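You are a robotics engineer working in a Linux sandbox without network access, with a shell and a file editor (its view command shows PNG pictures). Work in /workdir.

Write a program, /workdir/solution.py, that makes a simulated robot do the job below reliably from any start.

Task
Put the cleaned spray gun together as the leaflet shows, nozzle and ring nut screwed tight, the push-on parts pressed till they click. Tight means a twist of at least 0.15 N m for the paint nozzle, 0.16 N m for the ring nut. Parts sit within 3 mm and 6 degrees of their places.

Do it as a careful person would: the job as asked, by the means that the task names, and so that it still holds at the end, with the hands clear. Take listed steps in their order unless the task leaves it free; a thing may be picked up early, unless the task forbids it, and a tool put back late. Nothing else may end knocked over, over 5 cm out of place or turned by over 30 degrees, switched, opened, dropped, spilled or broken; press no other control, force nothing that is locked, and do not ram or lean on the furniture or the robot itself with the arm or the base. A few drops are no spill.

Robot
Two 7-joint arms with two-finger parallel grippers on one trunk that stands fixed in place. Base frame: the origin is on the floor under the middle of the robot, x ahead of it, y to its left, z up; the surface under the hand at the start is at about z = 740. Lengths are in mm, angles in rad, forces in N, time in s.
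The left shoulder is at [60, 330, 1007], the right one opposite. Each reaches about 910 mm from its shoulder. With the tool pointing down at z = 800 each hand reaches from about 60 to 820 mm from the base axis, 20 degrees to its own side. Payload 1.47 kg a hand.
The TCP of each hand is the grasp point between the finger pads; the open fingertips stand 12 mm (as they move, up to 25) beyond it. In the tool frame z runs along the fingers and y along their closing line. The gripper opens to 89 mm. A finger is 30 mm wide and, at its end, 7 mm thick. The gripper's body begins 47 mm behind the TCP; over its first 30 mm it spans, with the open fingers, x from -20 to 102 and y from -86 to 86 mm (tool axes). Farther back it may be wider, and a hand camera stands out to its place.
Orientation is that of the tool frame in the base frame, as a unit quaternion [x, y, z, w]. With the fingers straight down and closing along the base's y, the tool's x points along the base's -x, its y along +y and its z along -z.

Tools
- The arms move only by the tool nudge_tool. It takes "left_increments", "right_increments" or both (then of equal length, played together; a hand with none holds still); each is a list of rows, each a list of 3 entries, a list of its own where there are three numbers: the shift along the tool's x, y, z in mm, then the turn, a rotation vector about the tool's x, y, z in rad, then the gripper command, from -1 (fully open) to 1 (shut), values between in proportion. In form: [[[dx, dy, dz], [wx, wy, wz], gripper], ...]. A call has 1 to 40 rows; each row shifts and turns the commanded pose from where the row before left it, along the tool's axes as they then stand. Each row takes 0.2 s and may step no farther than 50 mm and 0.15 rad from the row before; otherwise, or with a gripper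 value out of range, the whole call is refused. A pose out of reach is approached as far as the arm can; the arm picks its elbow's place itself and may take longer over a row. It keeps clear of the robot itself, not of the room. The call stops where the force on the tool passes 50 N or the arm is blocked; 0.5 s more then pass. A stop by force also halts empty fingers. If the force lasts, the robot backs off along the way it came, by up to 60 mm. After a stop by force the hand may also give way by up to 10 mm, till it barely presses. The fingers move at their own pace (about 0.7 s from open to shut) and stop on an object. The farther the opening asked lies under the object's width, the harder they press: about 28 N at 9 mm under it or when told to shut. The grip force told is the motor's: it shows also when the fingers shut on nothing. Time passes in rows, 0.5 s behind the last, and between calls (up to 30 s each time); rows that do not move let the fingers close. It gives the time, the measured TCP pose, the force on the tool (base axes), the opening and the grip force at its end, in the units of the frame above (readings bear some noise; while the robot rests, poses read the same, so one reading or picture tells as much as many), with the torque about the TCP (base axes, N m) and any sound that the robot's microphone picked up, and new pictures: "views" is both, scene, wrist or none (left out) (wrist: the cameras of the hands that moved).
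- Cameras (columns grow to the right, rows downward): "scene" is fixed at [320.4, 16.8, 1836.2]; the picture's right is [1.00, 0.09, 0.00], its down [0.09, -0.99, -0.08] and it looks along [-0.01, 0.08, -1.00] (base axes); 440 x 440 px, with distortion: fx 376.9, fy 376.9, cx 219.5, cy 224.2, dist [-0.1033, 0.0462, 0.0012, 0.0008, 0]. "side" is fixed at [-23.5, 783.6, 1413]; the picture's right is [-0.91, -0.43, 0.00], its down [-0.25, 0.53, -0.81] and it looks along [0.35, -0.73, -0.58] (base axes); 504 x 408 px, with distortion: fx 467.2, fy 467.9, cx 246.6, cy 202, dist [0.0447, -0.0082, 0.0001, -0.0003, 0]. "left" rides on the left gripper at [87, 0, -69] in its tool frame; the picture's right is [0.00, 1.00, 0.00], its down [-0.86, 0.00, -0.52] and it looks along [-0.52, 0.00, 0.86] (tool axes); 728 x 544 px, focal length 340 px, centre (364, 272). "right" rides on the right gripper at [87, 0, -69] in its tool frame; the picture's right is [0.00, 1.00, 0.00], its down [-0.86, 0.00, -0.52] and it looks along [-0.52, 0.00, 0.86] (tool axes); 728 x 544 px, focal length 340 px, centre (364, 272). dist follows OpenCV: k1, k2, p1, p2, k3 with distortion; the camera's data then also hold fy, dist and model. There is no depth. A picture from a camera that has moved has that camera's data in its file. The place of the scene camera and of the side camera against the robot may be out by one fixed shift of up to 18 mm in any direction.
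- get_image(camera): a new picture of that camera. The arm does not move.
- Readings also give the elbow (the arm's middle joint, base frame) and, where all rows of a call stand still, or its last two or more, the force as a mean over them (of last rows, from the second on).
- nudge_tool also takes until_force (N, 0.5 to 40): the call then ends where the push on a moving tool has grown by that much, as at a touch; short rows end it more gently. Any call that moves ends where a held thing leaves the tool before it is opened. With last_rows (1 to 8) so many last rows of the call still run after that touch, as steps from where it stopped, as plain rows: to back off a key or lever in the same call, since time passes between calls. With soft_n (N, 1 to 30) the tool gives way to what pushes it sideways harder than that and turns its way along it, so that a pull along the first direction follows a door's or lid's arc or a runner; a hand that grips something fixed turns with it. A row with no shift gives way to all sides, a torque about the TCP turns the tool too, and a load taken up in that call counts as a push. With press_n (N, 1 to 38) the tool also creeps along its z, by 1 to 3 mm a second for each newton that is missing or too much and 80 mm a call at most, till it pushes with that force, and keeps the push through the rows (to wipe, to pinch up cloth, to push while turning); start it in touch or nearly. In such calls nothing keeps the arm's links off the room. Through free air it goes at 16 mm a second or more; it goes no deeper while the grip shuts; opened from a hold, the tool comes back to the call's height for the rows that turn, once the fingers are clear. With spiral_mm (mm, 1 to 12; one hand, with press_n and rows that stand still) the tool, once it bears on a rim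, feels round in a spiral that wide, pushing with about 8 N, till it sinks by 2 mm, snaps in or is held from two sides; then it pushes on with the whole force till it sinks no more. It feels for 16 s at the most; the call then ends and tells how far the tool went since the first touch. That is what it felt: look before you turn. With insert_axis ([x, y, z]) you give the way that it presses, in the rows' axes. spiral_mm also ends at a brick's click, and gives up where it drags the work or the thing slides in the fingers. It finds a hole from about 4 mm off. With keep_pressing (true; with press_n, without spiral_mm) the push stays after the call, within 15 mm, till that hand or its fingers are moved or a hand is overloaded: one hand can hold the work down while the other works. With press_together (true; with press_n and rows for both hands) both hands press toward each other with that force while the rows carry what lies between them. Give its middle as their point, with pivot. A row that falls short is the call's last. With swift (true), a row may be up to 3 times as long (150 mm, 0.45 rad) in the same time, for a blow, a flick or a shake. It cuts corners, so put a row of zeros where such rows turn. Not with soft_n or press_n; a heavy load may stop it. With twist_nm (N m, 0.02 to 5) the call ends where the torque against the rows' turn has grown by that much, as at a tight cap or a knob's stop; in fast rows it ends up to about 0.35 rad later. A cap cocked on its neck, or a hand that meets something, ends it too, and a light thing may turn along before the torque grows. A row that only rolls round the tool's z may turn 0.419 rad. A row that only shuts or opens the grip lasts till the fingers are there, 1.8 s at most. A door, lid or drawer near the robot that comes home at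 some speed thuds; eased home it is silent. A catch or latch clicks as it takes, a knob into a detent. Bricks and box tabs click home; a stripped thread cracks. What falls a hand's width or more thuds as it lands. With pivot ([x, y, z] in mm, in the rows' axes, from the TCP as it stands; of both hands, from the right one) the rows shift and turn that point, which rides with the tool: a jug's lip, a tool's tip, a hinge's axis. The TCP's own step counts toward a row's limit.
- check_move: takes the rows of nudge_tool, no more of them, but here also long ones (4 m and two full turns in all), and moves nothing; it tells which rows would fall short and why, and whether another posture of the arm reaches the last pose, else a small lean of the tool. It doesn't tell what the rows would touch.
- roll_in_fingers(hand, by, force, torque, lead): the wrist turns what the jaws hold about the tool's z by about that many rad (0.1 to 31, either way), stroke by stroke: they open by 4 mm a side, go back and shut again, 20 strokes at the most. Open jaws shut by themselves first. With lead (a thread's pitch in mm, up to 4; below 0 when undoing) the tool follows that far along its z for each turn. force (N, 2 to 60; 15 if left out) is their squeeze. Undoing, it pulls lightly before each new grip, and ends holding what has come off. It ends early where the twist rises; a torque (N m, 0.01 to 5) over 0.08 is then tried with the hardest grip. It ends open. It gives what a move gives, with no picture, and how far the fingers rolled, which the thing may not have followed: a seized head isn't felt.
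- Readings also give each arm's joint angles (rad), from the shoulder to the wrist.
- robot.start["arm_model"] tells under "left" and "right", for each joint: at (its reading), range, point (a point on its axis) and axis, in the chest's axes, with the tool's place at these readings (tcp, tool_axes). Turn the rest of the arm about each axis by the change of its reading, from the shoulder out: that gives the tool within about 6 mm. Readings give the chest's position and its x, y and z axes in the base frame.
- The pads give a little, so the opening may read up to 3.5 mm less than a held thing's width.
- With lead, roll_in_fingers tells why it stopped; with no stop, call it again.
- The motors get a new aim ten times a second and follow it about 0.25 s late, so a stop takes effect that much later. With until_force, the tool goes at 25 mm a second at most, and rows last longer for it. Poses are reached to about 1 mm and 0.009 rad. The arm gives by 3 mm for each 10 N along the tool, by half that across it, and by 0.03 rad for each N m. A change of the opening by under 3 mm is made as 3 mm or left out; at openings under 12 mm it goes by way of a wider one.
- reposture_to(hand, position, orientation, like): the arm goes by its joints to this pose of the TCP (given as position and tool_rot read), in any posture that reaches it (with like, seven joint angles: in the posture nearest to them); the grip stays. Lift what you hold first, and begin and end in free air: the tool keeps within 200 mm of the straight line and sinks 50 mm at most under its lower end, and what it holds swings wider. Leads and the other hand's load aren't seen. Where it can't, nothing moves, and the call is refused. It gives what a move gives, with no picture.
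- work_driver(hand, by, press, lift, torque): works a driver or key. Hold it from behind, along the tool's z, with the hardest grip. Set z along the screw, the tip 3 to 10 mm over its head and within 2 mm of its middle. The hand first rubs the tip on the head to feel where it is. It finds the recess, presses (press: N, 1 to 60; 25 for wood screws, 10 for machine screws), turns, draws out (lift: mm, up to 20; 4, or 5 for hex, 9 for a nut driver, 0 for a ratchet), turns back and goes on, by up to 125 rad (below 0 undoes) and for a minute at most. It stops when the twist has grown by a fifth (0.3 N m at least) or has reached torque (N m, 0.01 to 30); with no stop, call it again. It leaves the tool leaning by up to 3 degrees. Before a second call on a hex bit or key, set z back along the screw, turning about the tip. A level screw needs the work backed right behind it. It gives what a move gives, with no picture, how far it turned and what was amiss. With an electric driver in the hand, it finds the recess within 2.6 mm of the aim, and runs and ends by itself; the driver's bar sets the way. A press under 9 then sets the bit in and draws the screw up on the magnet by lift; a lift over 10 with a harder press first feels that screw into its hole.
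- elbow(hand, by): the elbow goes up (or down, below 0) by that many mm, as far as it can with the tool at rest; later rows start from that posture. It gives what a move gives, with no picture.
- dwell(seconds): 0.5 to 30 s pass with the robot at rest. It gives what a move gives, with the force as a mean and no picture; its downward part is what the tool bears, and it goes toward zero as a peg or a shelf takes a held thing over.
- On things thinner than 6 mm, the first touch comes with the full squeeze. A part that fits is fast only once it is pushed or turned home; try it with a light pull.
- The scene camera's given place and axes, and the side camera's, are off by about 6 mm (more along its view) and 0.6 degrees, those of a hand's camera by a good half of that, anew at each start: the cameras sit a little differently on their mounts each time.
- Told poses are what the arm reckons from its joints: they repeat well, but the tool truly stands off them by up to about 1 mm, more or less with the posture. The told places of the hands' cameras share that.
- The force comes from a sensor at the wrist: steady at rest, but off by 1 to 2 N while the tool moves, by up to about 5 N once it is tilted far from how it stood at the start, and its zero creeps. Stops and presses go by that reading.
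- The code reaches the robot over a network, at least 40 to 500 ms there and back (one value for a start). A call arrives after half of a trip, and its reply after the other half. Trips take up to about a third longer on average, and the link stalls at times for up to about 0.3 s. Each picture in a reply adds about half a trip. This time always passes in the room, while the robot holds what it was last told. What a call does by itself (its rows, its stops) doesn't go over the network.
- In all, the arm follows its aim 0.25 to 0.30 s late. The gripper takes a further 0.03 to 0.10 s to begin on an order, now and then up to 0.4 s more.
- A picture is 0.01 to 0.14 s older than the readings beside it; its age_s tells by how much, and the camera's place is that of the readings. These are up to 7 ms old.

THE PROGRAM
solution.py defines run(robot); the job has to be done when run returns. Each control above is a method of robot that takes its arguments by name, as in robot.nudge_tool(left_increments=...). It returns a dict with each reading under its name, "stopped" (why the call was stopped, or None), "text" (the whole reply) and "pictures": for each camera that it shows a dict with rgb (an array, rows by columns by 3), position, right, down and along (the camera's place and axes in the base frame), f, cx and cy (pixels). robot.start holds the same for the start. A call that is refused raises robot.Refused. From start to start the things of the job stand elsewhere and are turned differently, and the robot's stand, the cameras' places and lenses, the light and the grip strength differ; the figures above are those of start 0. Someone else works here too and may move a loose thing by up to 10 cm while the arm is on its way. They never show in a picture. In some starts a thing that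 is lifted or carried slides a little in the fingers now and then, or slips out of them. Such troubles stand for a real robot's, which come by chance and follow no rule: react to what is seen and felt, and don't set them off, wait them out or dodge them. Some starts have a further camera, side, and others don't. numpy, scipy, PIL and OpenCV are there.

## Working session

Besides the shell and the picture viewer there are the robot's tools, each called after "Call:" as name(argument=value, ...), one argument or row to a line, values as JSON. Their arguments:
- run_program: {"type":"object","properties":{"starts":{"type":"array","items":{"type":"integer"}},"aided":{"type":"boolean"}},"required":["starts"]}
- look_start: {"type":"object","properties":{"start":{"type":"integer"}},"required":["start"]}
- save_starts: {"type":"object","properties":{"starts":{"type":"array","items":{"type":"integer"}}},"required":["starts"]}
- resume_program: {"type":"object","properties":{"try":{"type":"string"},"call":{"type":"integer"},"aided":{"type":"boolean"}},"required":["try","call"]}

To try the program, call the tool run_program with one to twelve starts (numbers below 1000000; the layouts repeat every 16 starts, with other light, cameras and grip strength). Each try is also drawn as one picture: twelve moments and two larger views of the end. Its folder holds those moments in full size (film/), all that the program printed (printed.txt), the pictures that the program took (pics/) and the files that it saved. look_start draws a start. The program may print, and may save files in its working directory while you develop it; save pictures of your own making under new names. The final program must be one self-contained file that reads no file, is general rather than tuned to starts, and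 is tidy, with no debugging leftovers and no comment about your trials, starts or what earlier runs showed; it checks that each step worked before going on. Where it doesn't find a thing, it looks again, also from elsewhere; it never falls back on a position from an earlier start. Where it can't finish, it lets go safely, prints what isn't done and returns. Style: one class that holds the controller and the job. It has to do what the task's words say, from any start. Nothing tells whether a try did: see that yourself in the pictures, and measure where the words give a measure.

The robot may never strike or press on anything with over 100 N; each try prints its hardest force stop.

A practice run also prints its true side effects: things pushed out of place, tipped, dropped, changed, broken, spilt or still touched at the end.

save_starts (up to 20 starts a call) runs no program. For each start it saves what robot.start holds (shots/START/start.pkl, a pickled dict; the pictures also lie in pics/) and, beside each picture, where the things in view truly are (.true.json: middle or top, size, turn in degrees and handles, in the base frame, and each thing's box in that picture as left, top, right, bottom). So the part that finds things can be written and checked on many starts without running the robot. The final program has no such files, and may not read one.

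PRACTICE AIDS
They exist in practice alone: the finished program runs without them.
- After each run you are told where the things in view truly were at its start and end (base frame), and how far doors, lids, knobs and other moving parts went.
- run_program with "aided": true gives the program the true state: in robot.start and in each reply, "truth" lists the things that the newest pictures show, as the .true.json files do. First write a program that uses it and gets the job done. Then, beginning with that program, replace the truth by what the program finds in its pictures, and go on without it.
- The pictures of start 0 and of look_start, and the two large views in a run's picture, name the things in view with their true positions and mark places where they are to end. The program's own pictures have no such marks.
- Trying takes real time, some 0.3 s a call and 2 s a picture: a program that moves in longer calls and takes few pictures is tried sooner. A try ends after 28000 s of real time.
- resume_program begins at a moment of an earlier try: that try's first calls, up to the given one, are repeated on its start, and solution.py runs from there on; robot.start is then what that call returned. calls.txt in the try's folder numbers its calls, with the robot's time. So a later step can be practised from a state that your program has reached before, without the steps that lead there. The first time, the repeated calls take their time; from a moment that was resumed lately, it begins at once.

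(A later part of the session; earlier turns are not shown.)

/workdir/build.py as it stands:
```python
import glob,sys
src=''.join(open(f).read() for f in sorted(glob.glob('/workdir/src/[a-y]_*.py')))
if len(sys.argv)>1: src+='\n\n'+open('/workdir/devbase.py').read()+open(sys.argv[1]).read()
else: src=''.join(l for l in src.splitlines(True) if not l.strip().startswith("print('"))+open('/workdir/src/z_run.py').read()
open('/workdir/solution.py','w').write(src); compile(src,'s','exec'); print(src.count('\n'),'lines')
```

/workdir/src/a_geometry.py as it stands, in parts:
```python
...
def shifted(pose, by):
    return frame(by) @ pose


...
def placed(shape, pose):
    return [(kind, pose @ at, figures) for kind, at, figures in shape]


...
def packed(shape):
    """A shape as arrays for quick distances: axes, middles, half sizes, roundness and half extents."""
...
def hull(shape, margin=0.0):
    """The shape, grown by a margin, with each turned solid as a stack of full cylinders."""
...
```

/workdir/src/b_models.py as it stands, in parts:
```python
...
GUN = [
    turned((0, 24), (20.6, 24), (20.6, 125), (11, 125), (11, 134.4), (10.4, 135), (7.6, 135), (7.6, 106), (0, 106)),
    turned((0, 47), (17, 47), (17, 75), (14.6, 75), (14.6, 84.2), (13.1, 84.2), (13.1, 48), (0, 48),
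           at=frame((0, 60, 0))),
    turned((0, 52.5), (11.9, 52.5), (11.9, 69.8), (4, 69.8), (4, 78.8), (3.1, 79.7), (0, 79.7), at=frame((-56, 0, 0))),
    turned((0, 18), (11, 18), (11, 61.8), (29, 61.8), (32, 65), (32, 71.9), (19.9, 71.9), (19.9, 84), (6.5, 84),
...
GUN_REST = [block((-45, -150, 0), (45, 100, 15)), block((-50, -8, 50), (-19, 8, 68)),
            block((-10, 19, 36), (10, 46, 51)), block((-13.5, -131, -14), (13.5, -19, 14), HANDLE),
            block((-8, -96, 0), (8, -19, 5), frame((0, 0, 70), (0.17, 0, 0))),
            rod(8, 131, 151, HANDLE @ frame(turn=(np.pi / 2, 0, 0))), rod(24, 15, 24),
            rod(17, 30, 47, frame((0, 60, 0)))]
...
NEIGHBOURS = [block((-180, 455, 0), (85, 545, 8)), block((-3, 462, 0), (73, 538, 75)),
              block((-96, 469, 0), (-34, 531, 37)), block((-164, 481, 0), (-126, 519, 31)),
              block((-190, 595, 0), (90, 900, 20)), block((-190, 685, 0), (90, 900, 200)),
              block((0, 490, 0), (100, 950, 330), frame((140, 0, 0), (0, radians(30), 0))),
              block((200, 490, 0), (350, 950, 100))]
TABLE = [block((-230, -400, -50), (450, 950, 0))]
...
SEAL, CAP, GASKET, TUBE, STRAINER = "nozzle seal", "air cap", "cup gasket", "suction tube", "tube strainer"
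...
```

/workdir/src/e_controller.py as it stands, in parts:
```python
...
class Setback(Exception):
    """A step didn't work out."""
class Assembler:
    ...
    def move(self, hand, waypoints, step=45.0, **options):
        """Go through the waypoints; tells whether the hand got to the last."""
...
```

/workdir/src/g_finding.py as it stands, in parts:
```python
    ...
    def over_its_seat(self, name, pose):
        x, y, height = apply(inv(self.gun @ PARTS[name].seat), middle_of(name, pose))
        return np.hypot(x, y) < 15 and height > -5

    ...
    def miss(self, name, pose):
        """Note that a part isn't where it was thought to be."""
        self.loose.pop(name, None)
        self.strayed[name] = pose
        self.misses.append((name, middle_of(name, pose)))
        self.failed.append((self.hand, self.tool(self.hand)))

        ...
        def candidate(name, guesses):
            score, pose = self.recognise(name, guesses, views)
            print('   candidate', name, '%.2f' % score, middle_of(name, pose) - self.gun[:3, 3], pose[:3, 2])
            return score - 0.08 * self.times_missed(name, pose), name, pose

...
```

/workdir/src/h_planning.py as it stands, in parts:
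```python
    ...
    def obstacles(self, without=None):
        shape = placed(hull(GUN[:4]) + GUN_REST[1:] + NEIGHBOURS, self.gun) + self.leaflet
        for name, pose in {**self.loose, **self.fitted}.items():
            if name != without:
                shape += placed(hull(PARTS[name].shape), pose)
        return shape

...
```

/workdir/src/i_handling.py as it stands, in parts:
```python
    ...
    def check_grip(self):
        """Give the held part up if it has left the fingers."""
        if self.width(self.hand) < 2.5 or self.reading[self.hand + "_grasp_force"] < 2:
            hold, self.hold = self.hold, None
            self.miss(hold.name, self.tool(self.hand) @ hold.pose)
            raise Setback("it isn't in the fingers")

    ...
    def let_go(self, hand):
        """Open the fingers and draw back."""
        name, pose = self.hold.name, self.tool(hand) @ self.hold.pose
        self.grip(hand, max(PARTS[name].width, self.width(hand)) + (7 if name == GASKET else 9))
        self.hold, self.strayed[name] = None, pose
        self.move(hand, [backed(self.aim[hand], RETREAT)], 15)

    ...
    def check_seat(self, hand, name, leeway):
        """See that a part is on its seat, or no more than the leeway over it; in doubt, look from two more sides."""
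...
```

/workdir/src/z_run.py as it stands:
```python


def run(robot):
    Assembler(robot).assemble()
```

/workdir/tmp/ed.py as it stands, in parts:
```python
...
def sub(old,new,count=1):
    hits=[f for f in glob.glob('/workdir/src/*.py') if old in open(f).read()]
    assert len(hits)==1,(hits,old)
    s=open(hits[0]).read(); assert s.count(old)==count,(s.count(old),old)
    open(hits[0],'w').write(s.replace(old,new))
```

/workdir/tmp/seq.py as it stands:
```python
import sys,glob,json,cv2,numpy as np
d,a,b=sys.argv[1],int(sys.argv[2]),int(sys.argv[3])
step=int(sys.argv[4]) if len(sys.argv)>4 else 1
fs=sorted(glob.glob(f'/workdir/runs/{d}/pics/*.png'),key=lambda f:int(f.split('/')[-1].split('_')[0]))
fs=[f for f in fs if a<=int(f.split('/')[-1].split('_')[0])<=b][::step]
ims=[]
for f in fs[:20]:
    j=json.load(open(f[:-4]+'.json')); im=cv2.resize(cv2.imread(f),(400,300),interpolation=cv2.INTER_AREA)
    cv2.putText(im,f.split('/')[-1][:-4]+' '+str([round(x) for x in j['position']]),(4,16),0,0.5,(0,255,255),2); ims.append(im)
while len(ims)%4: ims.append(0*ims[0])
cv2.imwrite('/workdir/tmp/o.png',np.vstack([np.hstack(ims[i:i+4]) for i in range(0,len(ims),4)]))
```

```bash
cd /workdir && grep -n "def is_seated" -A22 src/*.py; grep -n "def leeway_of" -A8 src/*.py; cat src/b_models.py | sed -n 60,206p; cat tmp/ed.py; cat chk; cat s; cat cfg; cat rs
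```

```text
src/b_models.py:150:def is_seated(name, pose, leeway):
src/b_models.py-151-    """Whether a pose in the frame of the seat is on it, or no more than the leeway over it."""
src/b_models.py-152-    x, y, height = middle_of(name, pose) - length_of(name) / 2 * UP
src/b_models.py-153-    tilt = np.degrees(angle_between(pose[:3, 2], UP))
src/b_models.py-154-    yaw = np.degrees(wrap(np.arctan2(pose[1, 0], pose[0, 0]), np.pi))
src/b_models.py-155-    allowed = 16 if name in (SEAL, GASKET) and leeway > 3 else 8 if name in SLACK else 5
src/b_models.py-156-    return -2.5 < height < leeway and np.hypot(x, y) < 2.5 and tilt < allowed and (name != CAP or abs(yaw) < 3.5)
src/b_models.py-157-
src/b_models.py-158-
src/b_models.py-159-def reversed_pose(name, pose):
src/b_models.py-160-    return pose @ frame(length_of(name) * UP, (np.pi, 0, 0))
src/b_models.py-161-
src/b_models.py-162-
src/b_models.py-163-@lru_cache(None)
src/b_models.py-164-def skin(name):
src/b_models.py-165-    """Points all over a part."""
src/b_models.py-166-    found = []
src/b_models.py-167-    for solid in PARTS[name].shape:
src/b_models.py-168-        if solid[0] == "block":
src/b_models.py-169-            found.append(surface([solid], 4))
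src/b_models.py-170-            continue
src/b_models.py-171-        for corner, following in zip(solid[2], np.roll(solid[2], -1, 0)):
src/b_models.py-172-            rings = np.linspace(corner, following, int(norm(following - corner) / 4) + 1, endpoint=False)
src/b_models.py:139:def leeway_of(name):
src/b_models.py-140-    """How far over its seat a part may stand before it is made fast."""
src/b_models.py-141-    if name in PITCH:
src/b_models.py-142-        return PARTS[name].guided - 1
src/b_models.py-143-    return PARTS[name].guided + 3 * (name == GASKET) if name in PUSH_ON else 2.5
src/b_models.py-144-
src/b_models.py-145-
src/b_models.py-146-def middle_of(name, pose):
src/b_models.py-147-    return apply(pose, length_of(name) / 2 * UP)
    "filter cover": Part(
        [turned((15.3, 0), (18.95, 0), (18.95, 18.65), (17, 20.7), (0, 20.7), (0, 18), (15.3, 18))],
        frame((0, 60, 76)), lead=16, guided=5.5, width=37.9, zone=(1, 18), ledge=(3, 4)),
    "valve spring": Part(
        [turned((4.7, 0), (6.05, 0), (6.05, 35.6), (4.7, 35.6))],
        frame((0, 0, 105)), lead=30, guided=12, width=12.6, zone=(0, 36), ledge=(24, 10), short=7.5),
    "valve stem": Part(
        [turned((0, 0), (2.5, 0), (3.45, 1), (3.45, 24.2), (6.5, 24.2), (6.5, 32.7), (2.4, 32.7), (2.4, 49), (0, 51))],
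        frame((0, 0, 117)), lead=24, guided=15, width=12.8, zone=(24, 33), ledge=(24, 2)),
    "nozzle seal": Part(
        [turned((11.55, 0.9), (12.25, 0.2), (15.25, 0.2), (15.95, 0.9), (15.95, 3.05), (15.25, 3.75), (12.25, 3.75),
                (11.55, 3.05))],
        frame((0, 0, 125)), lead=10, guided=7, width=31, zone=(0.5, 3.5), ledge=(-3, 14), short=3),
    "paint nozzle": Part(
        [turned((11.7, 0), (14.9, 0), (14.9, 13.8), (11.3, 20.3), (10.6, 24.3), (5, 30.3), (5, 40.3), (2.9, 42.2),
                (0, 42.2), (0, 9), (11.7, 9))],
        frame((0, 0, 129)), lead=40, guided=5.8, width=29.4, zone=(0.5, 13.5), ledge=(-5, 14), short=3),
    "air baffle": Part(
        [turned((16.9, 0), (20.35, 0), (20.35, 11.8), (16.9, 11.8))],
        frame((0, 0, 125)), lead=46, guided=10, width=40.9, zone=(0.5, 11.5), ledge=(1.5, 5)),
    "air cap": Part(
        [turned((16, 0), (20.4, 0), (20.4, 3.9), (17.6, 3.9), (17.6, 29.9), (6, 29.9), (6, 26), (16, 26)),
         block((9.4, -3.75, 29.9), (16.2, 3.75, 41.4)), block((-16.2, -3.75, 29.9), (-9.4, 3.75, 41.4))],
        frame((0, 0, 137), (0, 0, np.pi / 2)), lead=34, guided=5, width=35.3, zone=(5, 29), ledge=(10, 11)),
    "ring nut": Part(
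        [turned((22, 0), (26.65, 0), (26.65, 28.5), (18.35, 28.5), (18.35, 25), (22, 25))],
        frame((0, 0, 116.5)), lead=63, guided=9, width=53.4, zone=(1, 25), ledge=(6, 4), short=6),
    "cup gasket": Part(
        [turned((20.8, 0.4), (28.95, 0.4), (28.95, 4.6), (20.8, 4.6))],
        CUP_AXIS @ frame((0, 0, 72)), lead=12, guided=9.2, width=4.2, zone=(0.5, 4.5), ledge=(-4.5, 14), short=7.5),
    "suction tube": Part(
        [turned((3, 0.4), (5.05, 0.4), (5.05, 13.1), (5.05, 16.8), (5.05, 99.6), (3, 99.6))],
        CUP_AXIS @ frame((0, 0, 72)), lead=12, guided=6, width=10.1, zone=(28, 58), ledge=(25, 30)),
    "tube strainer": Part(
        [turned((6.5, 0), (9.5, 0), (10.5, 1), (10.5, 12.5), (10.5, 24.1), (6.5, 28.1), (0, 28.1), (0, 12), (5.5, 12),
                (5.5, 1))],
        CUP_AXIS @ frame((0, 0, 160)), lead=12, guided=6, width=21, zone=(1, 24), ledge=(-20, 4)),
}
SEAL, CAP, GASKET, TUBE, STRAINER = "nozzle seal", "air cap", "cup gasket", "suction tube", "tube strainer"
# The opening with which the fingers bear on each part that is pressed home.
PUSH_ON = {"fan knob": 0, "filter cover": 0, SEAL: 24.5, GASKET: 46, "suction tube": 0, "tube strainer": 0}
PITCH = {"paint nozzle": 1.0, "ring nut": 2.0}
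TIGHT = 0.22        # N m, with a margin over the 0.15 and 0.16 that are asked for
SQUASHED = 16.5     # the seal's width in a firm grip
PINCH = frame((0, 2.5, fingertip(4.2) + 25), (np.pi / 2, 0, 0))    # the gasket, held by its two faces
WALL = frame((-4, 24.7, 1.8), (np.pi, 0, 0))    # where the fingers' corners take it when it lies flat
SLACK = ("air filter", "valve spring", "valve stem")      # these have play in their seats
ENDS_ALIKE = ("air filter", "valve spring", SEAL, "air baffle", GASKET)
COLLAR = [turned((6.5, 0), (9.5, 0), (10.5, 1), (10.5, 12.5), (5.5, 12.5), (5.5, 1))]    # the strainer's coloured end
MESH = [turned((0, 12.5), (10.5, 12.5), (10.5, 24.1), (6.5, 28.1), (0, 28.1))]
DARK_BAND = {"suction tube": 15.0, "tube strainer": 6.0}    # its height; it tells the part's two ends apart
IN_HOLDER = {"nozzle seal": frame((-150, 280, 15)), "cup gasket": frame((48, -274.8, 35), (np.pi / 2, 0, 0)),
             "suction tube": frame((-60, -220, 22.5), (np.pi / 2, 0, 0)),
             "tube strainer": frame((-144, -260, 24), (np.pi / 2, 0, 0))}
# Ranges of hue, saturation, brightness against the table's, and contrast to the surroundings.
GREY = (-60, 300), (0, 0.35), (0, 9), (0.25, 9)
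PALE = (-60, 300), (0, 0.35), (0.45, 9), (0, 9)
BRASS = (27, 58), (0.66, 1), (0.25, 9), (0, 9)
TINTS = {
    "fan knob": ((7, 29), (0.62, 1), (0.5, 9), (0, 9)),
    "filter cover": ((172, 198), (0.28, 1), (0.1, 9), (0, 9)),
    "nozzle seal": ((-12, 8), (0.58, 1), (0.3, 9), (0, 9)),
    "air baffle": ((210, 236), (0.42, 1), (0.1, 9), (0, 9)),
    "ring nut": ((-60, 300), (0, 0.4), (0, 0.55), (0, 9)),
    "cup gasket": ((100, 145), (0.4, 1), (0.1, 9), (0, 9)),
    "tube strainer": ((242, 280), (0.22, 1), (0.15, 9), (0, 9)),
    "paint nozzle": BRASS, "air cap": BRASS,
    "air filter": GREY, "valve spring": GREY, "valve stem": GREY, "suction tube": GREY,
}


def length_of(name):
    return max(bounds(kind, figures)[1, 2] for kind, _, figures in PARTS[name].shape)


def radius_of(name):
    return norm(skin(name)[:, :2], axis=1).max()


def leeway_of(name):
    """How far over its seat a part may stand before it is made fast."""
    if name in PITCH:
        return PARTS[name].guided - 1
    return PARTS[name].guided + 3 * (name == GASKET) if name in PUSH_ON else 2.5


def middle_of(name, pose):
    return apply(pose, length_of(name) / 2 * UP)


def is_seated(name, pose, leeway):
    """Whether a pose in the frame of the seat is on it, or no more than the leeway over it."""
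    x, y, height = middle_of(name, pose) - length_of(name) / 2 * UP
    tilt = np.degrees(angle_between(pose[:3, 2], UP))
    yaw = np.degrees(wrap(np.arctan2(pose[1, 0], pose[0, 0]), np.pi))
    allowed = 16 if name in (SEAL, GASKET) and leeway > 3 else 8 if name in SLACK else 5
    return -2.5 < height < leeway and np.hypot(x, y) < 2.5 and tilt < allowed and (name != CAP or abs(yaw) < 3.5)


def reversed_pose(name, pose):
    return pose @ frame(length_of(name) * UP, (np.pi, 0, 0))


@lru_cache(None)
def skin(name):
    """Points all over a part."""
    found = []
    for solid in PARTS[name].shape:
        if solid[0] == "block":
            found.append(surface([solid], 4))
            continue
        for corner, following in zip(solid[2], np.roll(solid[2], -1, 0)):
            rings = np.linspace(corner, following, int(norm(following - corner) / 4) + 1, endpoint=False)
            found += [r * circle(48) + z * UP for r, z in rings if r > 0]
    return np.vstack(found)


def lowered(name, pose, floor):
    """A part's pose, let down onto a packed floor."""
    for _ in range(3):
        pose = shifted(pose, -distances(floor, apply(pose, skin(name)), 30).min() * UP)
    return pose


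def overhang(name, pose, floor):
    """How far a part's middle is beyond all its points of contact with a packed floor, and which way."""
    points = apply(pose, skin(name))
    gaps = distances(floor, points, 30)
    ways = circle(24)
    reach = ((points - middle_of(name, pose))[gaps < gaps.min() + 1.0] @ ways.T).max(0)
    return -reach.min(), ways[reach.argmin()]


def rests(name, pose, floor):
    return overhang(name, pose, floor)[0] < 1 + 0.22 * length_of(name) * (abs(pose[2, 2]) < 0.7)


def tipped(name, pose, floor):
    """The pose that a part comes to by tipping over the edge that it stands on."""
    way = overhang(name, pose, floor)[1]
    for _ in range(14):
        middle = middle_of(name, pose)
        pose = lowered(name, frame(middle, 0.05 * np.cross(UP, way)) @ shifted(pose, -middle), floor)
        points = apply(pose, skin(name))
        if (distances(floor, points[(points - middle) @ way > 4.5], 2) < 0.5).any():
            break
    return pose
import glob
def sub(old,new,count=1):
    hits=[f for f in glob.glob('/workdir/src/*.py') if old in open(f).read()]
    assert len(hits)==1,(hits,old)
    s=open(hits[0]).read(); assert s.count(old)==count,(s.count(old),old)
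    open(hits[0],'w').write(s.replace(old,new))
#!/usr/bin/env python3
# chk RUN : clicks, torque stops and setbacks for each start of a run
import sys,glob,re
for d in sorted(glob.glob(f'/workdir/runs/{sys.argv[1]}_start*'),key=lambda d:int(d.split('start')[1])):
    t=open(d+'/log.txt').read()
    print(d.split('/')[-1],'snaps',t.count('heard: snap')+t.count('heard: click'),'tight',t.count('rose to the torque'),'thuds',t.count('thud'),'setbacks',t.count('SETBACK'),'slid',t.count('SLID'),re.findall(r'END.*',t))
#!/bin/bash
# s RUN START part [n]: short story of a part
awk -v p="$3" '/^=====/{on=($0 ~ p)} on' runs/$1_start$2/log.txt | awk '/^look/{n=substr($3,4,index($3,"_")-4)} /candidate|perch/{split($0,a," "); if (a[4]>0.45 && $0!=last) print n, $0; last=$0; next} /watch/{if ($NF<0.26) print n,$0; next} /SETBACK|plan|pressing|TRUTH|drag |short|CMP loc|FLIP|inserted|pushed/{print n, $0}' | sed -e 's/  */ /g' -e 's/candidate [a-z]* [a-z]*/c/' -e "s/ [a-z]* $3//" -e 's/ held .*//' | cut -c1-100 | head -${4:-30}
#!/bin/bash
# cfg 'RESUME' SEED 'DROPS'
cd /workdir; sed -i '/^RESUME=/,$d' tmp/drop.py; echo "RESUME=$1;SEED=$2
DROPS=${3:-[n.split()[1] for n in PARTS]}" >> tmp/drop.py; python3 build.py tmp/drop.py
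#!/bin/bash
# rs CKRUN PART STOP : dev build that takes up a run whose PART has just fallen
cd /workdir; sed -i '/^RESUME=/,$d' tmp/res.py; echo "RESUME=['/workdir/runs/$1/my/ck_$2.ck','$3']" >> tmp/res.py; python3 build.py tmp/res.py
```

```bash
cd /workdir && cp -r src src_bak11 && cat > tmp/e37.py <<'EOF'
from ed import sub
sub('''        self.check_seat(hand, name, 2.0)
''','''        self.check_seat(hand, name, 3.0 if name == SEAL else 2.0)
''')
sub('''        unmoved = [candidate(name, [pose]) for name, pose in self.strayed.items() if pose is not None]
''','''        unmoved = [candidate(name, [pose]) for name, pose in self.strayed.items()
                   if pose is not None and not self.over_its_seat(name, pose)]
''')
sub('''    def obstacles(self, without=None):
        shape = placed(hull(GUN[:4]) + GUN_REST[1:] + NEIGHBOURS, self.gun) + self.leaflet
        for name, pose in {**self.loose, **self.fitted}.items():
            if name != without:
''','''    def obstacles(self, *without):
        shape = placed(hull(GUN[:4]) + GUN_REST[1:] + NEIGHBOURS, self.gun) + self.leaflet
        for name, pose in {**self.loose, **self.fitted}.items():
            if name not in without:
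''')
sub('''        others, table = packed(self.obstacles(name)[len(hull(GUN[:4])):]), packed(placed(TABLE, self.gun))
''','''        others = packed(self.obstacles(name, *WIDE_RINGS)[len(hull(GUN[:4])):])
        table = packed(placed(TABLE, self.gun))
''')
sub('''ENDS_ALIKE = (''','''WIDE_RINGS = ("air baffle", "ring nut")    # another part may come to lie inside these
ENDS_ALIKE = (''')
sub('''            except Setback as error:
                setback = error
''','''            except (Setback, ValueError) as error:
                setback = error
''')
EOF
cd tmp && python3 e37.py && cd .. && grep -n "obstacles(" src/*.py | wc -l; grep -n "stopped\|SETBACK" runs/082_start115/log.txt | tail -30 | cut -c1-220
```

```text
15
2615:move left False [432.94  89.96 776.28] [ 0.9  -0.3  14.09] [ 0.4 -0.7  1.2] {'until_force': 3} stopped in row 20 (left hand): the force on the tool changed by as much as was asked; the commanded pose now lies on the
2681:   >> nudge_tool stopped in row 18 (left hand): the force on the tool changed by as much as was asked; the commanded pose now lies on the row's line, as far along as the tool got
2682:move left False [ 477.   -128.57  856.75] [ 0.34 -3.39  1.03] [ 0.  -1.6  0.9] {'until_force': 2.5} stopped in row 18 (left hand): the force on the tool changed by as much as was asked; the commanded pose now lies o
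2724:SETBACK suction tube (drop)
2779:   >> nudge_tool stopped in row 15 (right hand): the force on the tool changed by as much as was asked; the commanded pose now lies on the row's line, as far along as the tool got
2780:move right False [ 476.29 -150.42  861.9 ] [ 0.94 -4.65 -1.38] [-0.2  1.3  0.6] {'until_force': 7} stopped in row 15 (right hand): the force on the tool changed by as much as was asked; the commanded pose now lies o
2824:SETBACK tube strainer (drop)
2948:SETBACK tube strainer something has been moved
3070:SETBACK tube strainer something has been moved
3191:SETBACK tube strainer it doesn't lie as planned
3202:SETBACK tube strainer it doesn't lie as planned
3214:SETBACK tube strainer it doesn't lie as planned
3234:   >> nudge_tool stopped in row 4 (left hand): the force on the tool passed its limit at 50 N (the readings are from after the stop); the commanded pose is now the measured one
3235:move left False [387.67 -38.98 849.5 ] [ 15.52   0.45 -62.47] [ 0.9 -2.4  0.3]  stopped in row 4 (left hand): the force on the tool passed its limit at 50 N (the readings are from after the stop); the commanded pose
3236:SETBACK tube strainer it can't be lifted
3240:   >> nudge_tool stopped in row 2 (left hand): the force on the tool passed its limit at 50 N (the readings are from after the stop); the commanded pose is now the measured one
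3241:move left False [539.76 110.63 811.79] [-140.67 -148.39  -21.48] [-1.6 -3.   0.7]  stopped in row 2 (left hand): the force on the tool passed its limit at 50 N (the readings are from after the stop); the commanded p
3242:SETBACK tube strainer the hand was stopped on its way
3248:   >> nudge_tool stopped in row 3 (left hand): the force on the tool passed its limit at 50 N (the readings are from after the stop); the commanded pose is now the measured one
3249:move left False [539.95 110.18 812.58] [-149.49 -142.89   -6.61] [-1.6 -0.4  0.1]  stopped in row 3 (left hand): the force on the tool passed its limit at 50 N (the readings are from after the stop); the commanded p
3250:SETBACK tube strainer the hand was stopped on its way
3377:SETBACK tube strainer it doesn't lie as planned
3391:SETBACK tube strainer it doesn't lie as planned
3403:SETBACK tube strainer it doesn't lie as planned
3415:SETBACK tube strainer it doesn't lie as planned
3428:SETBACK tube strainer it doesn't lie as planned
3440:SETBACK tube strainer it doesn't lie as planned
3454:SETBACK tube strainer the hand didn't get there
3481:   >> nudge_tool stopped in row 19 (left hand): the force on the tool changed by as much as was asked; the commanded pose now lies on the row's line, as far along as the tool got
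3482:move left False [544.11 120.64 763.17] [ 0.2  -0.7  15.16] [-0.7 -1.   1.1] {'until_force': 3} stopped in row 19 (left hand): the force on the tool changed by as much as was asked; the commanded pose now lies on the
```

```bash
cd /workdir && ./s 082 115 strainer 60; cat devbase.py | head -120
```

```text
 plan right direct True lean 30 az -89
612 CMP located err [0.96 3.13 0.68] tilt est 90.1 true 90.0
615 TRUTH [-66.7 -12.02 10.42] foot/top [-3. 24.] tilt 90 yaw 4.0
615 SETBACK (drop)
619 c 0.74 [-65.91 -10.2 10.53] [ 0.07 -1. -0. ]
644 c 0.80 [-56.3 25.18 29.15] [ 0.99 0. -0.16]
644 c 0.58 [-56.14 -47.43 29.37] [ 0.99 0. -0.17]
644 c 0.59 [-56.48 25.03 28.65] [ 0.99 -0. -0.17]
649 perch 0.81 [-65.5 -11.4 10.75] [ 0.07 -1. 0.02]
649 plan: none 1.1s
649 plan: none 0.8s
650 watch ring nut 0.07
650 SETBACK something has been moved
679 c 0.74 [-56.53 27.47 28.64] [ 0.99 0.01 -0.17]
679 c 0.73 [-56.18 25.72 30.68] [ 0.99 0.01 -0.17]
679 c 0.60 [-56.66 24.73 28.7 ] [-0.98 0. 0.18]
679 c 0.48 [-53.45 -31.64 42.87] [ 0.99 -0.02 -0.14]
684 perch 0.80 [-65.43 -11.37 10.74] [ 0.07 -1. 0.02]
684 plan: none 1.0s
684 plan: none 0.6s
685 watch ring nut 0.04
685 SETBACK something has been moved
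714 c 0.60 [-56.57 27.26 28.65] [ 0.99 0. -0.17]
714 c 0.81 [-56.48 24.71 29.16] [ 0.99 0.01 -0.17]
714 c 0.59 [-56.64 25.16 28.66] [-0.99 -0. 0.17]
714 c 0.46 [-53.86 -46.34 42.78] [ 0.99 -0. -0.16]
719 perch 0.85 [-65.55 -11.52 10.65] [ 0.07 -1. 0.03]
719 plan: none 0.8s
719 plan: none 0.6s
721 SETBACK it doesn't lie as planned
722 plan: none 1.1s
722 plan ring nut left direct False lean 34 az 1
724 SETBACK it doesn't lie as planned
725 plan: none 2.8s
725 plan ring nut left direct False lean 17 az -178
727 SETBACK it doesn't lie as planned
728 plan: none 3.2s
728 plan ring nut left direct False lean 18 az -179
731 CMP located ring nut err [226.17 -72.37 697.36] tilt est 100.3 true 90.0
732 SETBACK it can't be lifted
733 SETBACK the hand was stopped on its way
734 SETBACK the hand was stopped on its way
736 watch -0.01
738 c 0.79 [-64.53 -2.3 10.79] [ 0.14 -0.99 0.01]
738 c 0.78 [-65.91 -2.46 10.6 ] [ 0.08 -1. -0.01]
763 c 0.63 [-56.62 35.15 29.07] [ 0.98 -0. -0.18]
763 c 0.56 [-56.72 36.56 28.75] [ 0.98 -0. -0.18]
768 perch 0.73 [-63.77 -3.23 10.62] [ 0.05 -1. 0.01]
768 plan: none 5.0s
768 plan ring nut left direct False lean 51 az 9
770 SETBACK it doesn't lie as planned
771 plan: none 2.8s
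771 plan ring nut left direct False lean 44 az 12
774 SETBACK it doesn't lie as planned
775 plan: none 2.7s
775 plan ring nut left direct False lean 43 az 14
777 SETBACK it doesn't lie as planned
778 plan: none 2.5s
778 plan ring nut left direct False lean 43 az 17
780 SETBACK it doesn't lie as planned
import os,pickle,sys,time,traceback
np.set_printoptions(suppress=True,precision=2,linewidth=200)
class Dev(Assembler):
    n=0; calls=0; verbose=True
    def __init__(s,robot):
        s.out=sys.stdout; sys.stdout=open('log.txt','w',buffering=1); os.makedirs('my',exist_ok=True); s.t0=time.time()
        robot.start.setdefault('arm_model',None)
        super().__init__(robot)
    def look(s,hand,tag=''):
        v=super().look(hand); p=s.reading['pictures'][hand]; s.truth=s.reading.get('truth'); s.n+=1
        q=dict(p); q['rgb']=None
        tag=tag or '_'+sys._getframe(1).f_code.co_name+'_'+getattr(s,'now','')
        name=f'my/{s.n:03d}{tag}'
        cv2.imwrite(name+'.png',np.asarray(p['rgb'])[:,:,::-1])
        pickle.dump(dict(pic=q,truth=s.truth,hand=hand,width=s.width(hand),offset=s.offset[hand],camera=s.camera[hand],correction=s.correction[hand],gun=s.gun,tool=s.tool(hand),loose=dict(s.loose),fitted=dict(s.fitted),held=tuple(s.hold) if s.hold else None,leaflet=s.leaflet,grey=s.grey[hand]),open(name+'.pkl','wb'))
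        if s.verbose: print('look',hand,name,'bias',s.bias[hand])
        v['n']=s.n
        return v
    def call(s,name,**k):
        r=super().call(name,**k); s.calls+=1
        if name not in('get_image',):
            import re
            extra=[l for l in r['text'].split('\n') if not re.match(r'(time|left|right|chest|stops so far)[ _:]',l) and l.strip()]
            if extra: print('   >>',name,' | '.join(extra)[:400])
        return r
    def reachable(s,h,w):
        s.calls+=1; ok=super().reachable(h,w)
        if not ok: print('unreachable',h,[(p[:3,3].round().tolist(),np.degrees(lean_and_azimuth(p)[1]).round()) for p in w[-3:]])
        return ok
    def checkpoint(s,name):
        s.call('dwell',seconds=0.5)
        pickle.dump({k:v for k,v in s.__dict__.items() if k not in('robot','out','reading')},open(f'my/ck_{name}.ck','wb'));print('CHECKPOINT',name,s.calls,s.reading['time'])
    def restore(s,f):
        s.__dict__.update(pickle.load(open(f,'rb')));s.t0=time.time()
    def true(s,name,show=True):
        t=[t for t in s.truth or [] if t['name']==name]
        if t and show: print('TRUTH',name,np.array(t[0]['centre'])-s.gun[:3,3],'foot/top',np.array(t[0]['foot_top_z'])-740,'tilt',t[0]['tilt'],'yaw',t[0]['yaw'])
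        return t[0] if t else None
    def move(s,h,w,*a,**k):
        ok=super().move(h,w,*a,**k)
        if s.verbose or not ok: print('move',h,ok,w[-1][:3,3],s.tool(h)[:3,3]-w[-1][:3,3],s.force(h),k or '',s.reading['stopped'] or '',s.reading[h+'_joint angles'] if not ok else '')
        return ok
    def grip(s,h,w):
        r=super().grip(h,w)
        if s.verbose: print('grip',h,round(w,1),r,s.reading[h+'_grasp_force'],s.force(h))
        return r
```

```bash
cd /workdir && sed -n 3215,3252p runs/082_start115/log.txt | cut -c1-260; python3 tmp/seq.py 082_start115 726 736; tail -5 runs/082_start115/log.txt | cut -c1-300
```

```text
look left my/728_regroup_strainer bias [1.53 1.39 0.28]
move left True [382.27 -31.8  872.47] [ 0.46  1.28 -0.29] [ 0.  -0.8  1.6]   
move left True [ 382.27  -31.8  1070.  ] [-0.44  0.38 -0.62] [-0.2 -0.9  0.6]   
  plan: none 3.2s
  plan ring nut left direct False lean 18 az -179 held [10.26  0.    8.04] [-0.87 -0.    0.5 ] 2.9s
move left True [374.16 -39.13 955.83] [ 0.47  0.11 -1.25] [-0.5 -1.2  0.8]   
grip left 88.8 88.8 0.1 [-0.4 -1.1  0.8]
look left my/729_overlook_strainer bias [ 1.25  0.5  -0.02]
grip left 63.4 64.0 0.1 [-0.5 -1.2  0.7]
move left True [387.89 -39.51 840.53] [-0.24  0.3   0.15] [-0.5 -1.   0.9]   
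look left my/730_approach_strainer bias [1.17 1.07 0.23]
move left True [396.59 -38.93 806.58] [ 0.78 -0.   -0.05] [-0.3 -1.1  0.9]   
look left my/731_approach_strainer bias [1.49 0.64 0.57]
move left True [405.09 -39.15 782.94] [-0.3   0.59  0.03] [-0.3 -1.5  0.9] {'until_force': 3}  
  CMP located ring nut err [226.17 -72.37 697.36] tilt est 100.3 true 90.0
grip left 50.4 50.8 0.0 [-0.3 -1.1  0.8]
grip left 0 22.0 27.8 [-2.9  2.8  8.5]
look left my/732_close_on_strainer bias [1.19 0.77 0.53]
  CMP gripped w=22.0 s0=0.12 ring nut err [226.4  -72.02 697.44] tilt est 100.3 true 90.0
   >> nudge_tool stopped in row 4 (left hand): the force on the tool passed its limit at 50 N (the readings are from after the stop); the commanded pose is now the measured one
move left False [387.67 -38.98 849.5 ] [ 15.52   0.45 -62.47] [ 0.9 -2.4  0.3]  stopped in row 4 (left hand): the force on the tool passed its limit at 50 N (the readings are from after the stop); the commanded pose is now the measured one [-0.11, 0.604, 1.033
SETBACK tube strainer it can't be lifted
look left my/733_regroup_strainer bias [1.19 0.95 0.31]
   track stayed 0.09 score 0.12
  CMP held w=22.0 s0=0.12 ring nut err [224.6  -71.47 698.88] tilt est 102.1 true 90.0
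   >> nudge_tool stopped in row 2 (left hand): the force on the tool passed its limit at 50 N (the readings are from after the stop); the commanded pose is now the measured one
move left False [539.76 110.63 811.79] [-140.67 -148.39  -21.48] [-1.6 -3.   0.7]  stopped in row 2 (left hand): the force on the tool passed its limit at 50 N (the readings are from after the stop); the commanded pose is now the measured one [-0.134, 0.604, 1
SETBACK tube strainer the hand was stopped on its way
look left my/734_regroup_strainer bias [1.26 0.69 0.57]
   track stayed 0.01 score 0.09
  SLID [-0.58 -0.03  1.46] 3.0 deg
  CMP held w=18.8 s0=0.12 ring nut err [221.14 -71.23 701.89] tilt est 101.1 true 90.0
unreachable left [([399.0, -38.0, 1075.0], np.float64(178.0)), ([544.0, 113.0, 1075.0], np.float64(-45.0)), ([544.0, 113.0, 788.0], np.float64(-45.0))]
   >> nudge_tool stopped in row 3 (left hand): the force on the tool passed its limit at 50 N (the readings are from after the stop); the commanded pose is now the measured one
move left False [539.95 110.18 812.58] [-149.49 -142.89   -6.61] [-1.6 -0.4  0.1]  stopped in row 3 (left hand): the force on the tool passed its limit at 50 N (the readings are from after the stop); the commanded pose is now the measured one [-0.176, 0.557, 1
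SETBACK tube strainer the hand was stopped on its way
look left my/735_regroup_strainer bias [1.04 0.38 0.29]
grip left 62.4 62.8 0.0 [-0.4 -1.1  0.8]
  seat tube strainer score 0.51 height -0.3 tilt 1.3 [-0.06  0.18] yaw -0.0
look right my/809_check_seat_strainer bias [1.25 1.97 0.  ]
  TRUE seat miss [-2.29 -0.98 -0.58] tilt 90 yaw 0.0
  seat tube strainer score 0.50 height -0.3 tilt 1.5 [-0.08  0.24] yaw 0.0
END t=4735 real=4355
```

View /workdir/tmp/o.png

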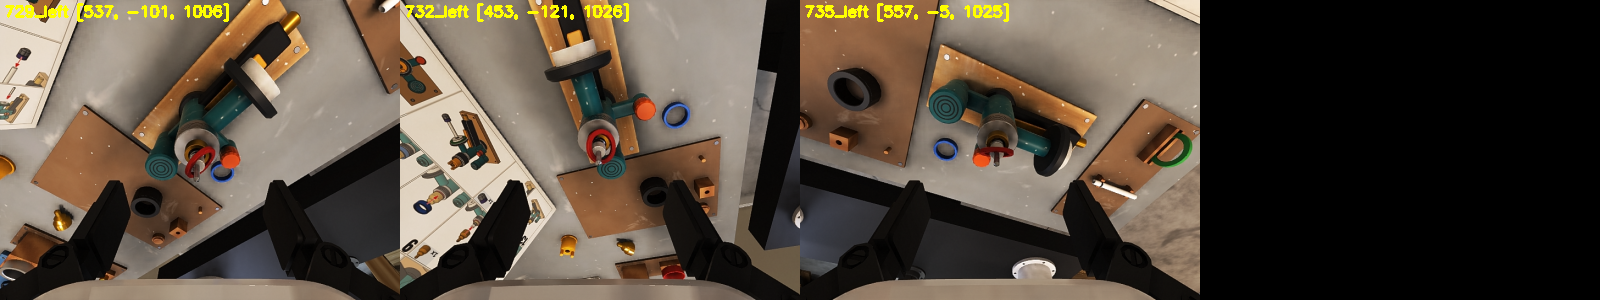

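```bash
cd /workdir && cat > tmp/e38.py <<'EOF'
from ed import sub
sub('''        if not self.move(hand, [shifted(self.aim[hand], by) for by in lift], 3 if name == SEAL else 12):
            raise Setback("it can't be lifted")
''','''        gripped = self.aim[hand]
        if not self.move(hand, [shifted(gripped, by) for by in lift], 3 if name == SEAL else 12, until_force=20):
            self.check_grip()
            if self.reading["stopped"]:
                self.move(hand, [gripped], 3, until_force=3)
                self.let_go(hand)
                self.miss(name, pose)
            raise Setback("it can't be lifted")
''')
EOF
cd tmp && python3 e38.py && cd .. && grep -h "left the tool" runs/08*/log.txt | head -5 | cut -c1-250; cat tmp/full.py; python3 build.py tmp/full.py
```

```text
   >> nudge_tool stopped in row 5 (left hand): the held thing left the tool; the commanded pose is now the measured one
move left False [527.03   9.1  931.24] [-0.94 -1.69 -1.19] [0.5 0.1 0.2]  stopped in row 5 (left hand): the held thing left the tool; the commanded pose is now the measured one [0.677, 0.354, -0.084, 1.689, 0.031, 1.105, 0.056]
   >> nudge_tool stopped in row 8 (right hand): the held thing left the tool; the commanded pose is now the measured one
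move right False [476.54 -43.89 889.2 ] [ 0.06 -0.18 -0.47] [ 0.2 -0.8 -0.2]  stopped in row 8 (right hand): the held thing left the tool; the commanded pose is now the measured one [0.333, 0.22, 0.284, 2.012, -0.075, 0.927, 0.632]
   >> nudge_tool stopped in row 7 (left hand): the held thing left the tool; the commanded pose is now the measured one
class Full(Dev):
    def cmp(s,name,pose,tag):
        t=s.true(name,False)
        if t: print('  CMP',tag,name,'err',middle_of(name,pose)-t['centre'],'tilt est %.1f true %.1f'%(np.degrees(angle_between(pose[:3,2],UP)),t['tilt']))
    def mount(s,name):
        s.now=name.split()[1]; print('=====',name,'t=%.0f real=%.0f'%(s.reading['time'],time.time()-s.t0)); s.checkpoint(s.now)
        super().mount(name)
    def plan_pick(s,name,aside=False):
        t=time.time(); r=super().plan_pick(name,aside)
        if r is None: print("  plan: none %.1fs"%(time.time()-t)); return r
        h,tool,held,direct=r
        print('  plan',name,h,'direct',direct,'lean %.0f az %.0f'%(lean_of(tool),np.degrees(lean_and_azimuth(tool)[1])),'held',held[:3,3],held[:3,2],'%.1fs'%(time.time()-t)); return r
    def close_on(s,h,name,held):
        s.cmp(name,s.loose[name],'located'); super().close_on(h,name,held); s.cmp(name,s.tool(h)@s.hold.pose,'gripped w=%.1f s0=%.2f'%(s.width(h),s.hold.score))
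    def held_in(s,v):
        old=s.hold; p=super().held_in(v)
        if s.hold is not old: print('  SLID',(s.hold.pose-old.pose)[:3,3],'%.1f deg'%np.degrees(angle_between(s.hold.pose[:3,2],old.pose[:3,2])))
        s.cmp(s.hold.name,p,'held w=%.1f s0=%.2f'%(s.width(s.hand),s.hold.score)); return p
    def on_seat(s,name,v):
        t=s.true(name,False)
        if t: print('  TRUE seat miss',np.array(t['centre'])-middle_of(name,s.gun@PARTS[name].seat),'tilt',t['tilt'],'yaw',t['yaw'])
        return super().on_seat(name,v)
    def search(s):
        if s.strayed: print('  SEARCH',list(s.strayed))
        super().search()
    def set_up(s):
        super().set_up(); print('gun',s.gun[:3,3],turn_of(s.gun)*1000,'offset',s.offset['right'],'leaflet',bool(s.leaflet))
def run(robot):
    j=Full(robot)
    try:
        if RESUME:
            j.restore(RESUME[0]); j.reading=dict(robot.start); j.done=list(j.fitted)
            if 'grey' not in pickle.load(open(RESUME[0],'rb')): j.grey={'left':np.float32([160,162,160]),'right':np.float32([155,150,137])}
            for name in PARTS:
                if name not in j.done and name.split()[1] not in RESUME[1:]: j.mount(name); j.done.append(name)
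                elif name not in j.done: break
            j.stand_clear()
        else: j.assemble()
    except Exception: traceback.print_exc(file=sys.stdout)
    print('END t=%.0f real=%.0f'%(j.reading['time'],time.time()-j.t0))
    sys.stdout=j.out
    L=[l.strip()[:90] for l in open('log.txt') if l.startswith(('SETBACK','Stopped','The spray','END','Traceback'))]
    print(' | '.join(dict.fromkeys(L)).replace('SETBACK ','')[-500:])
RESUME=None
2318 lines
```

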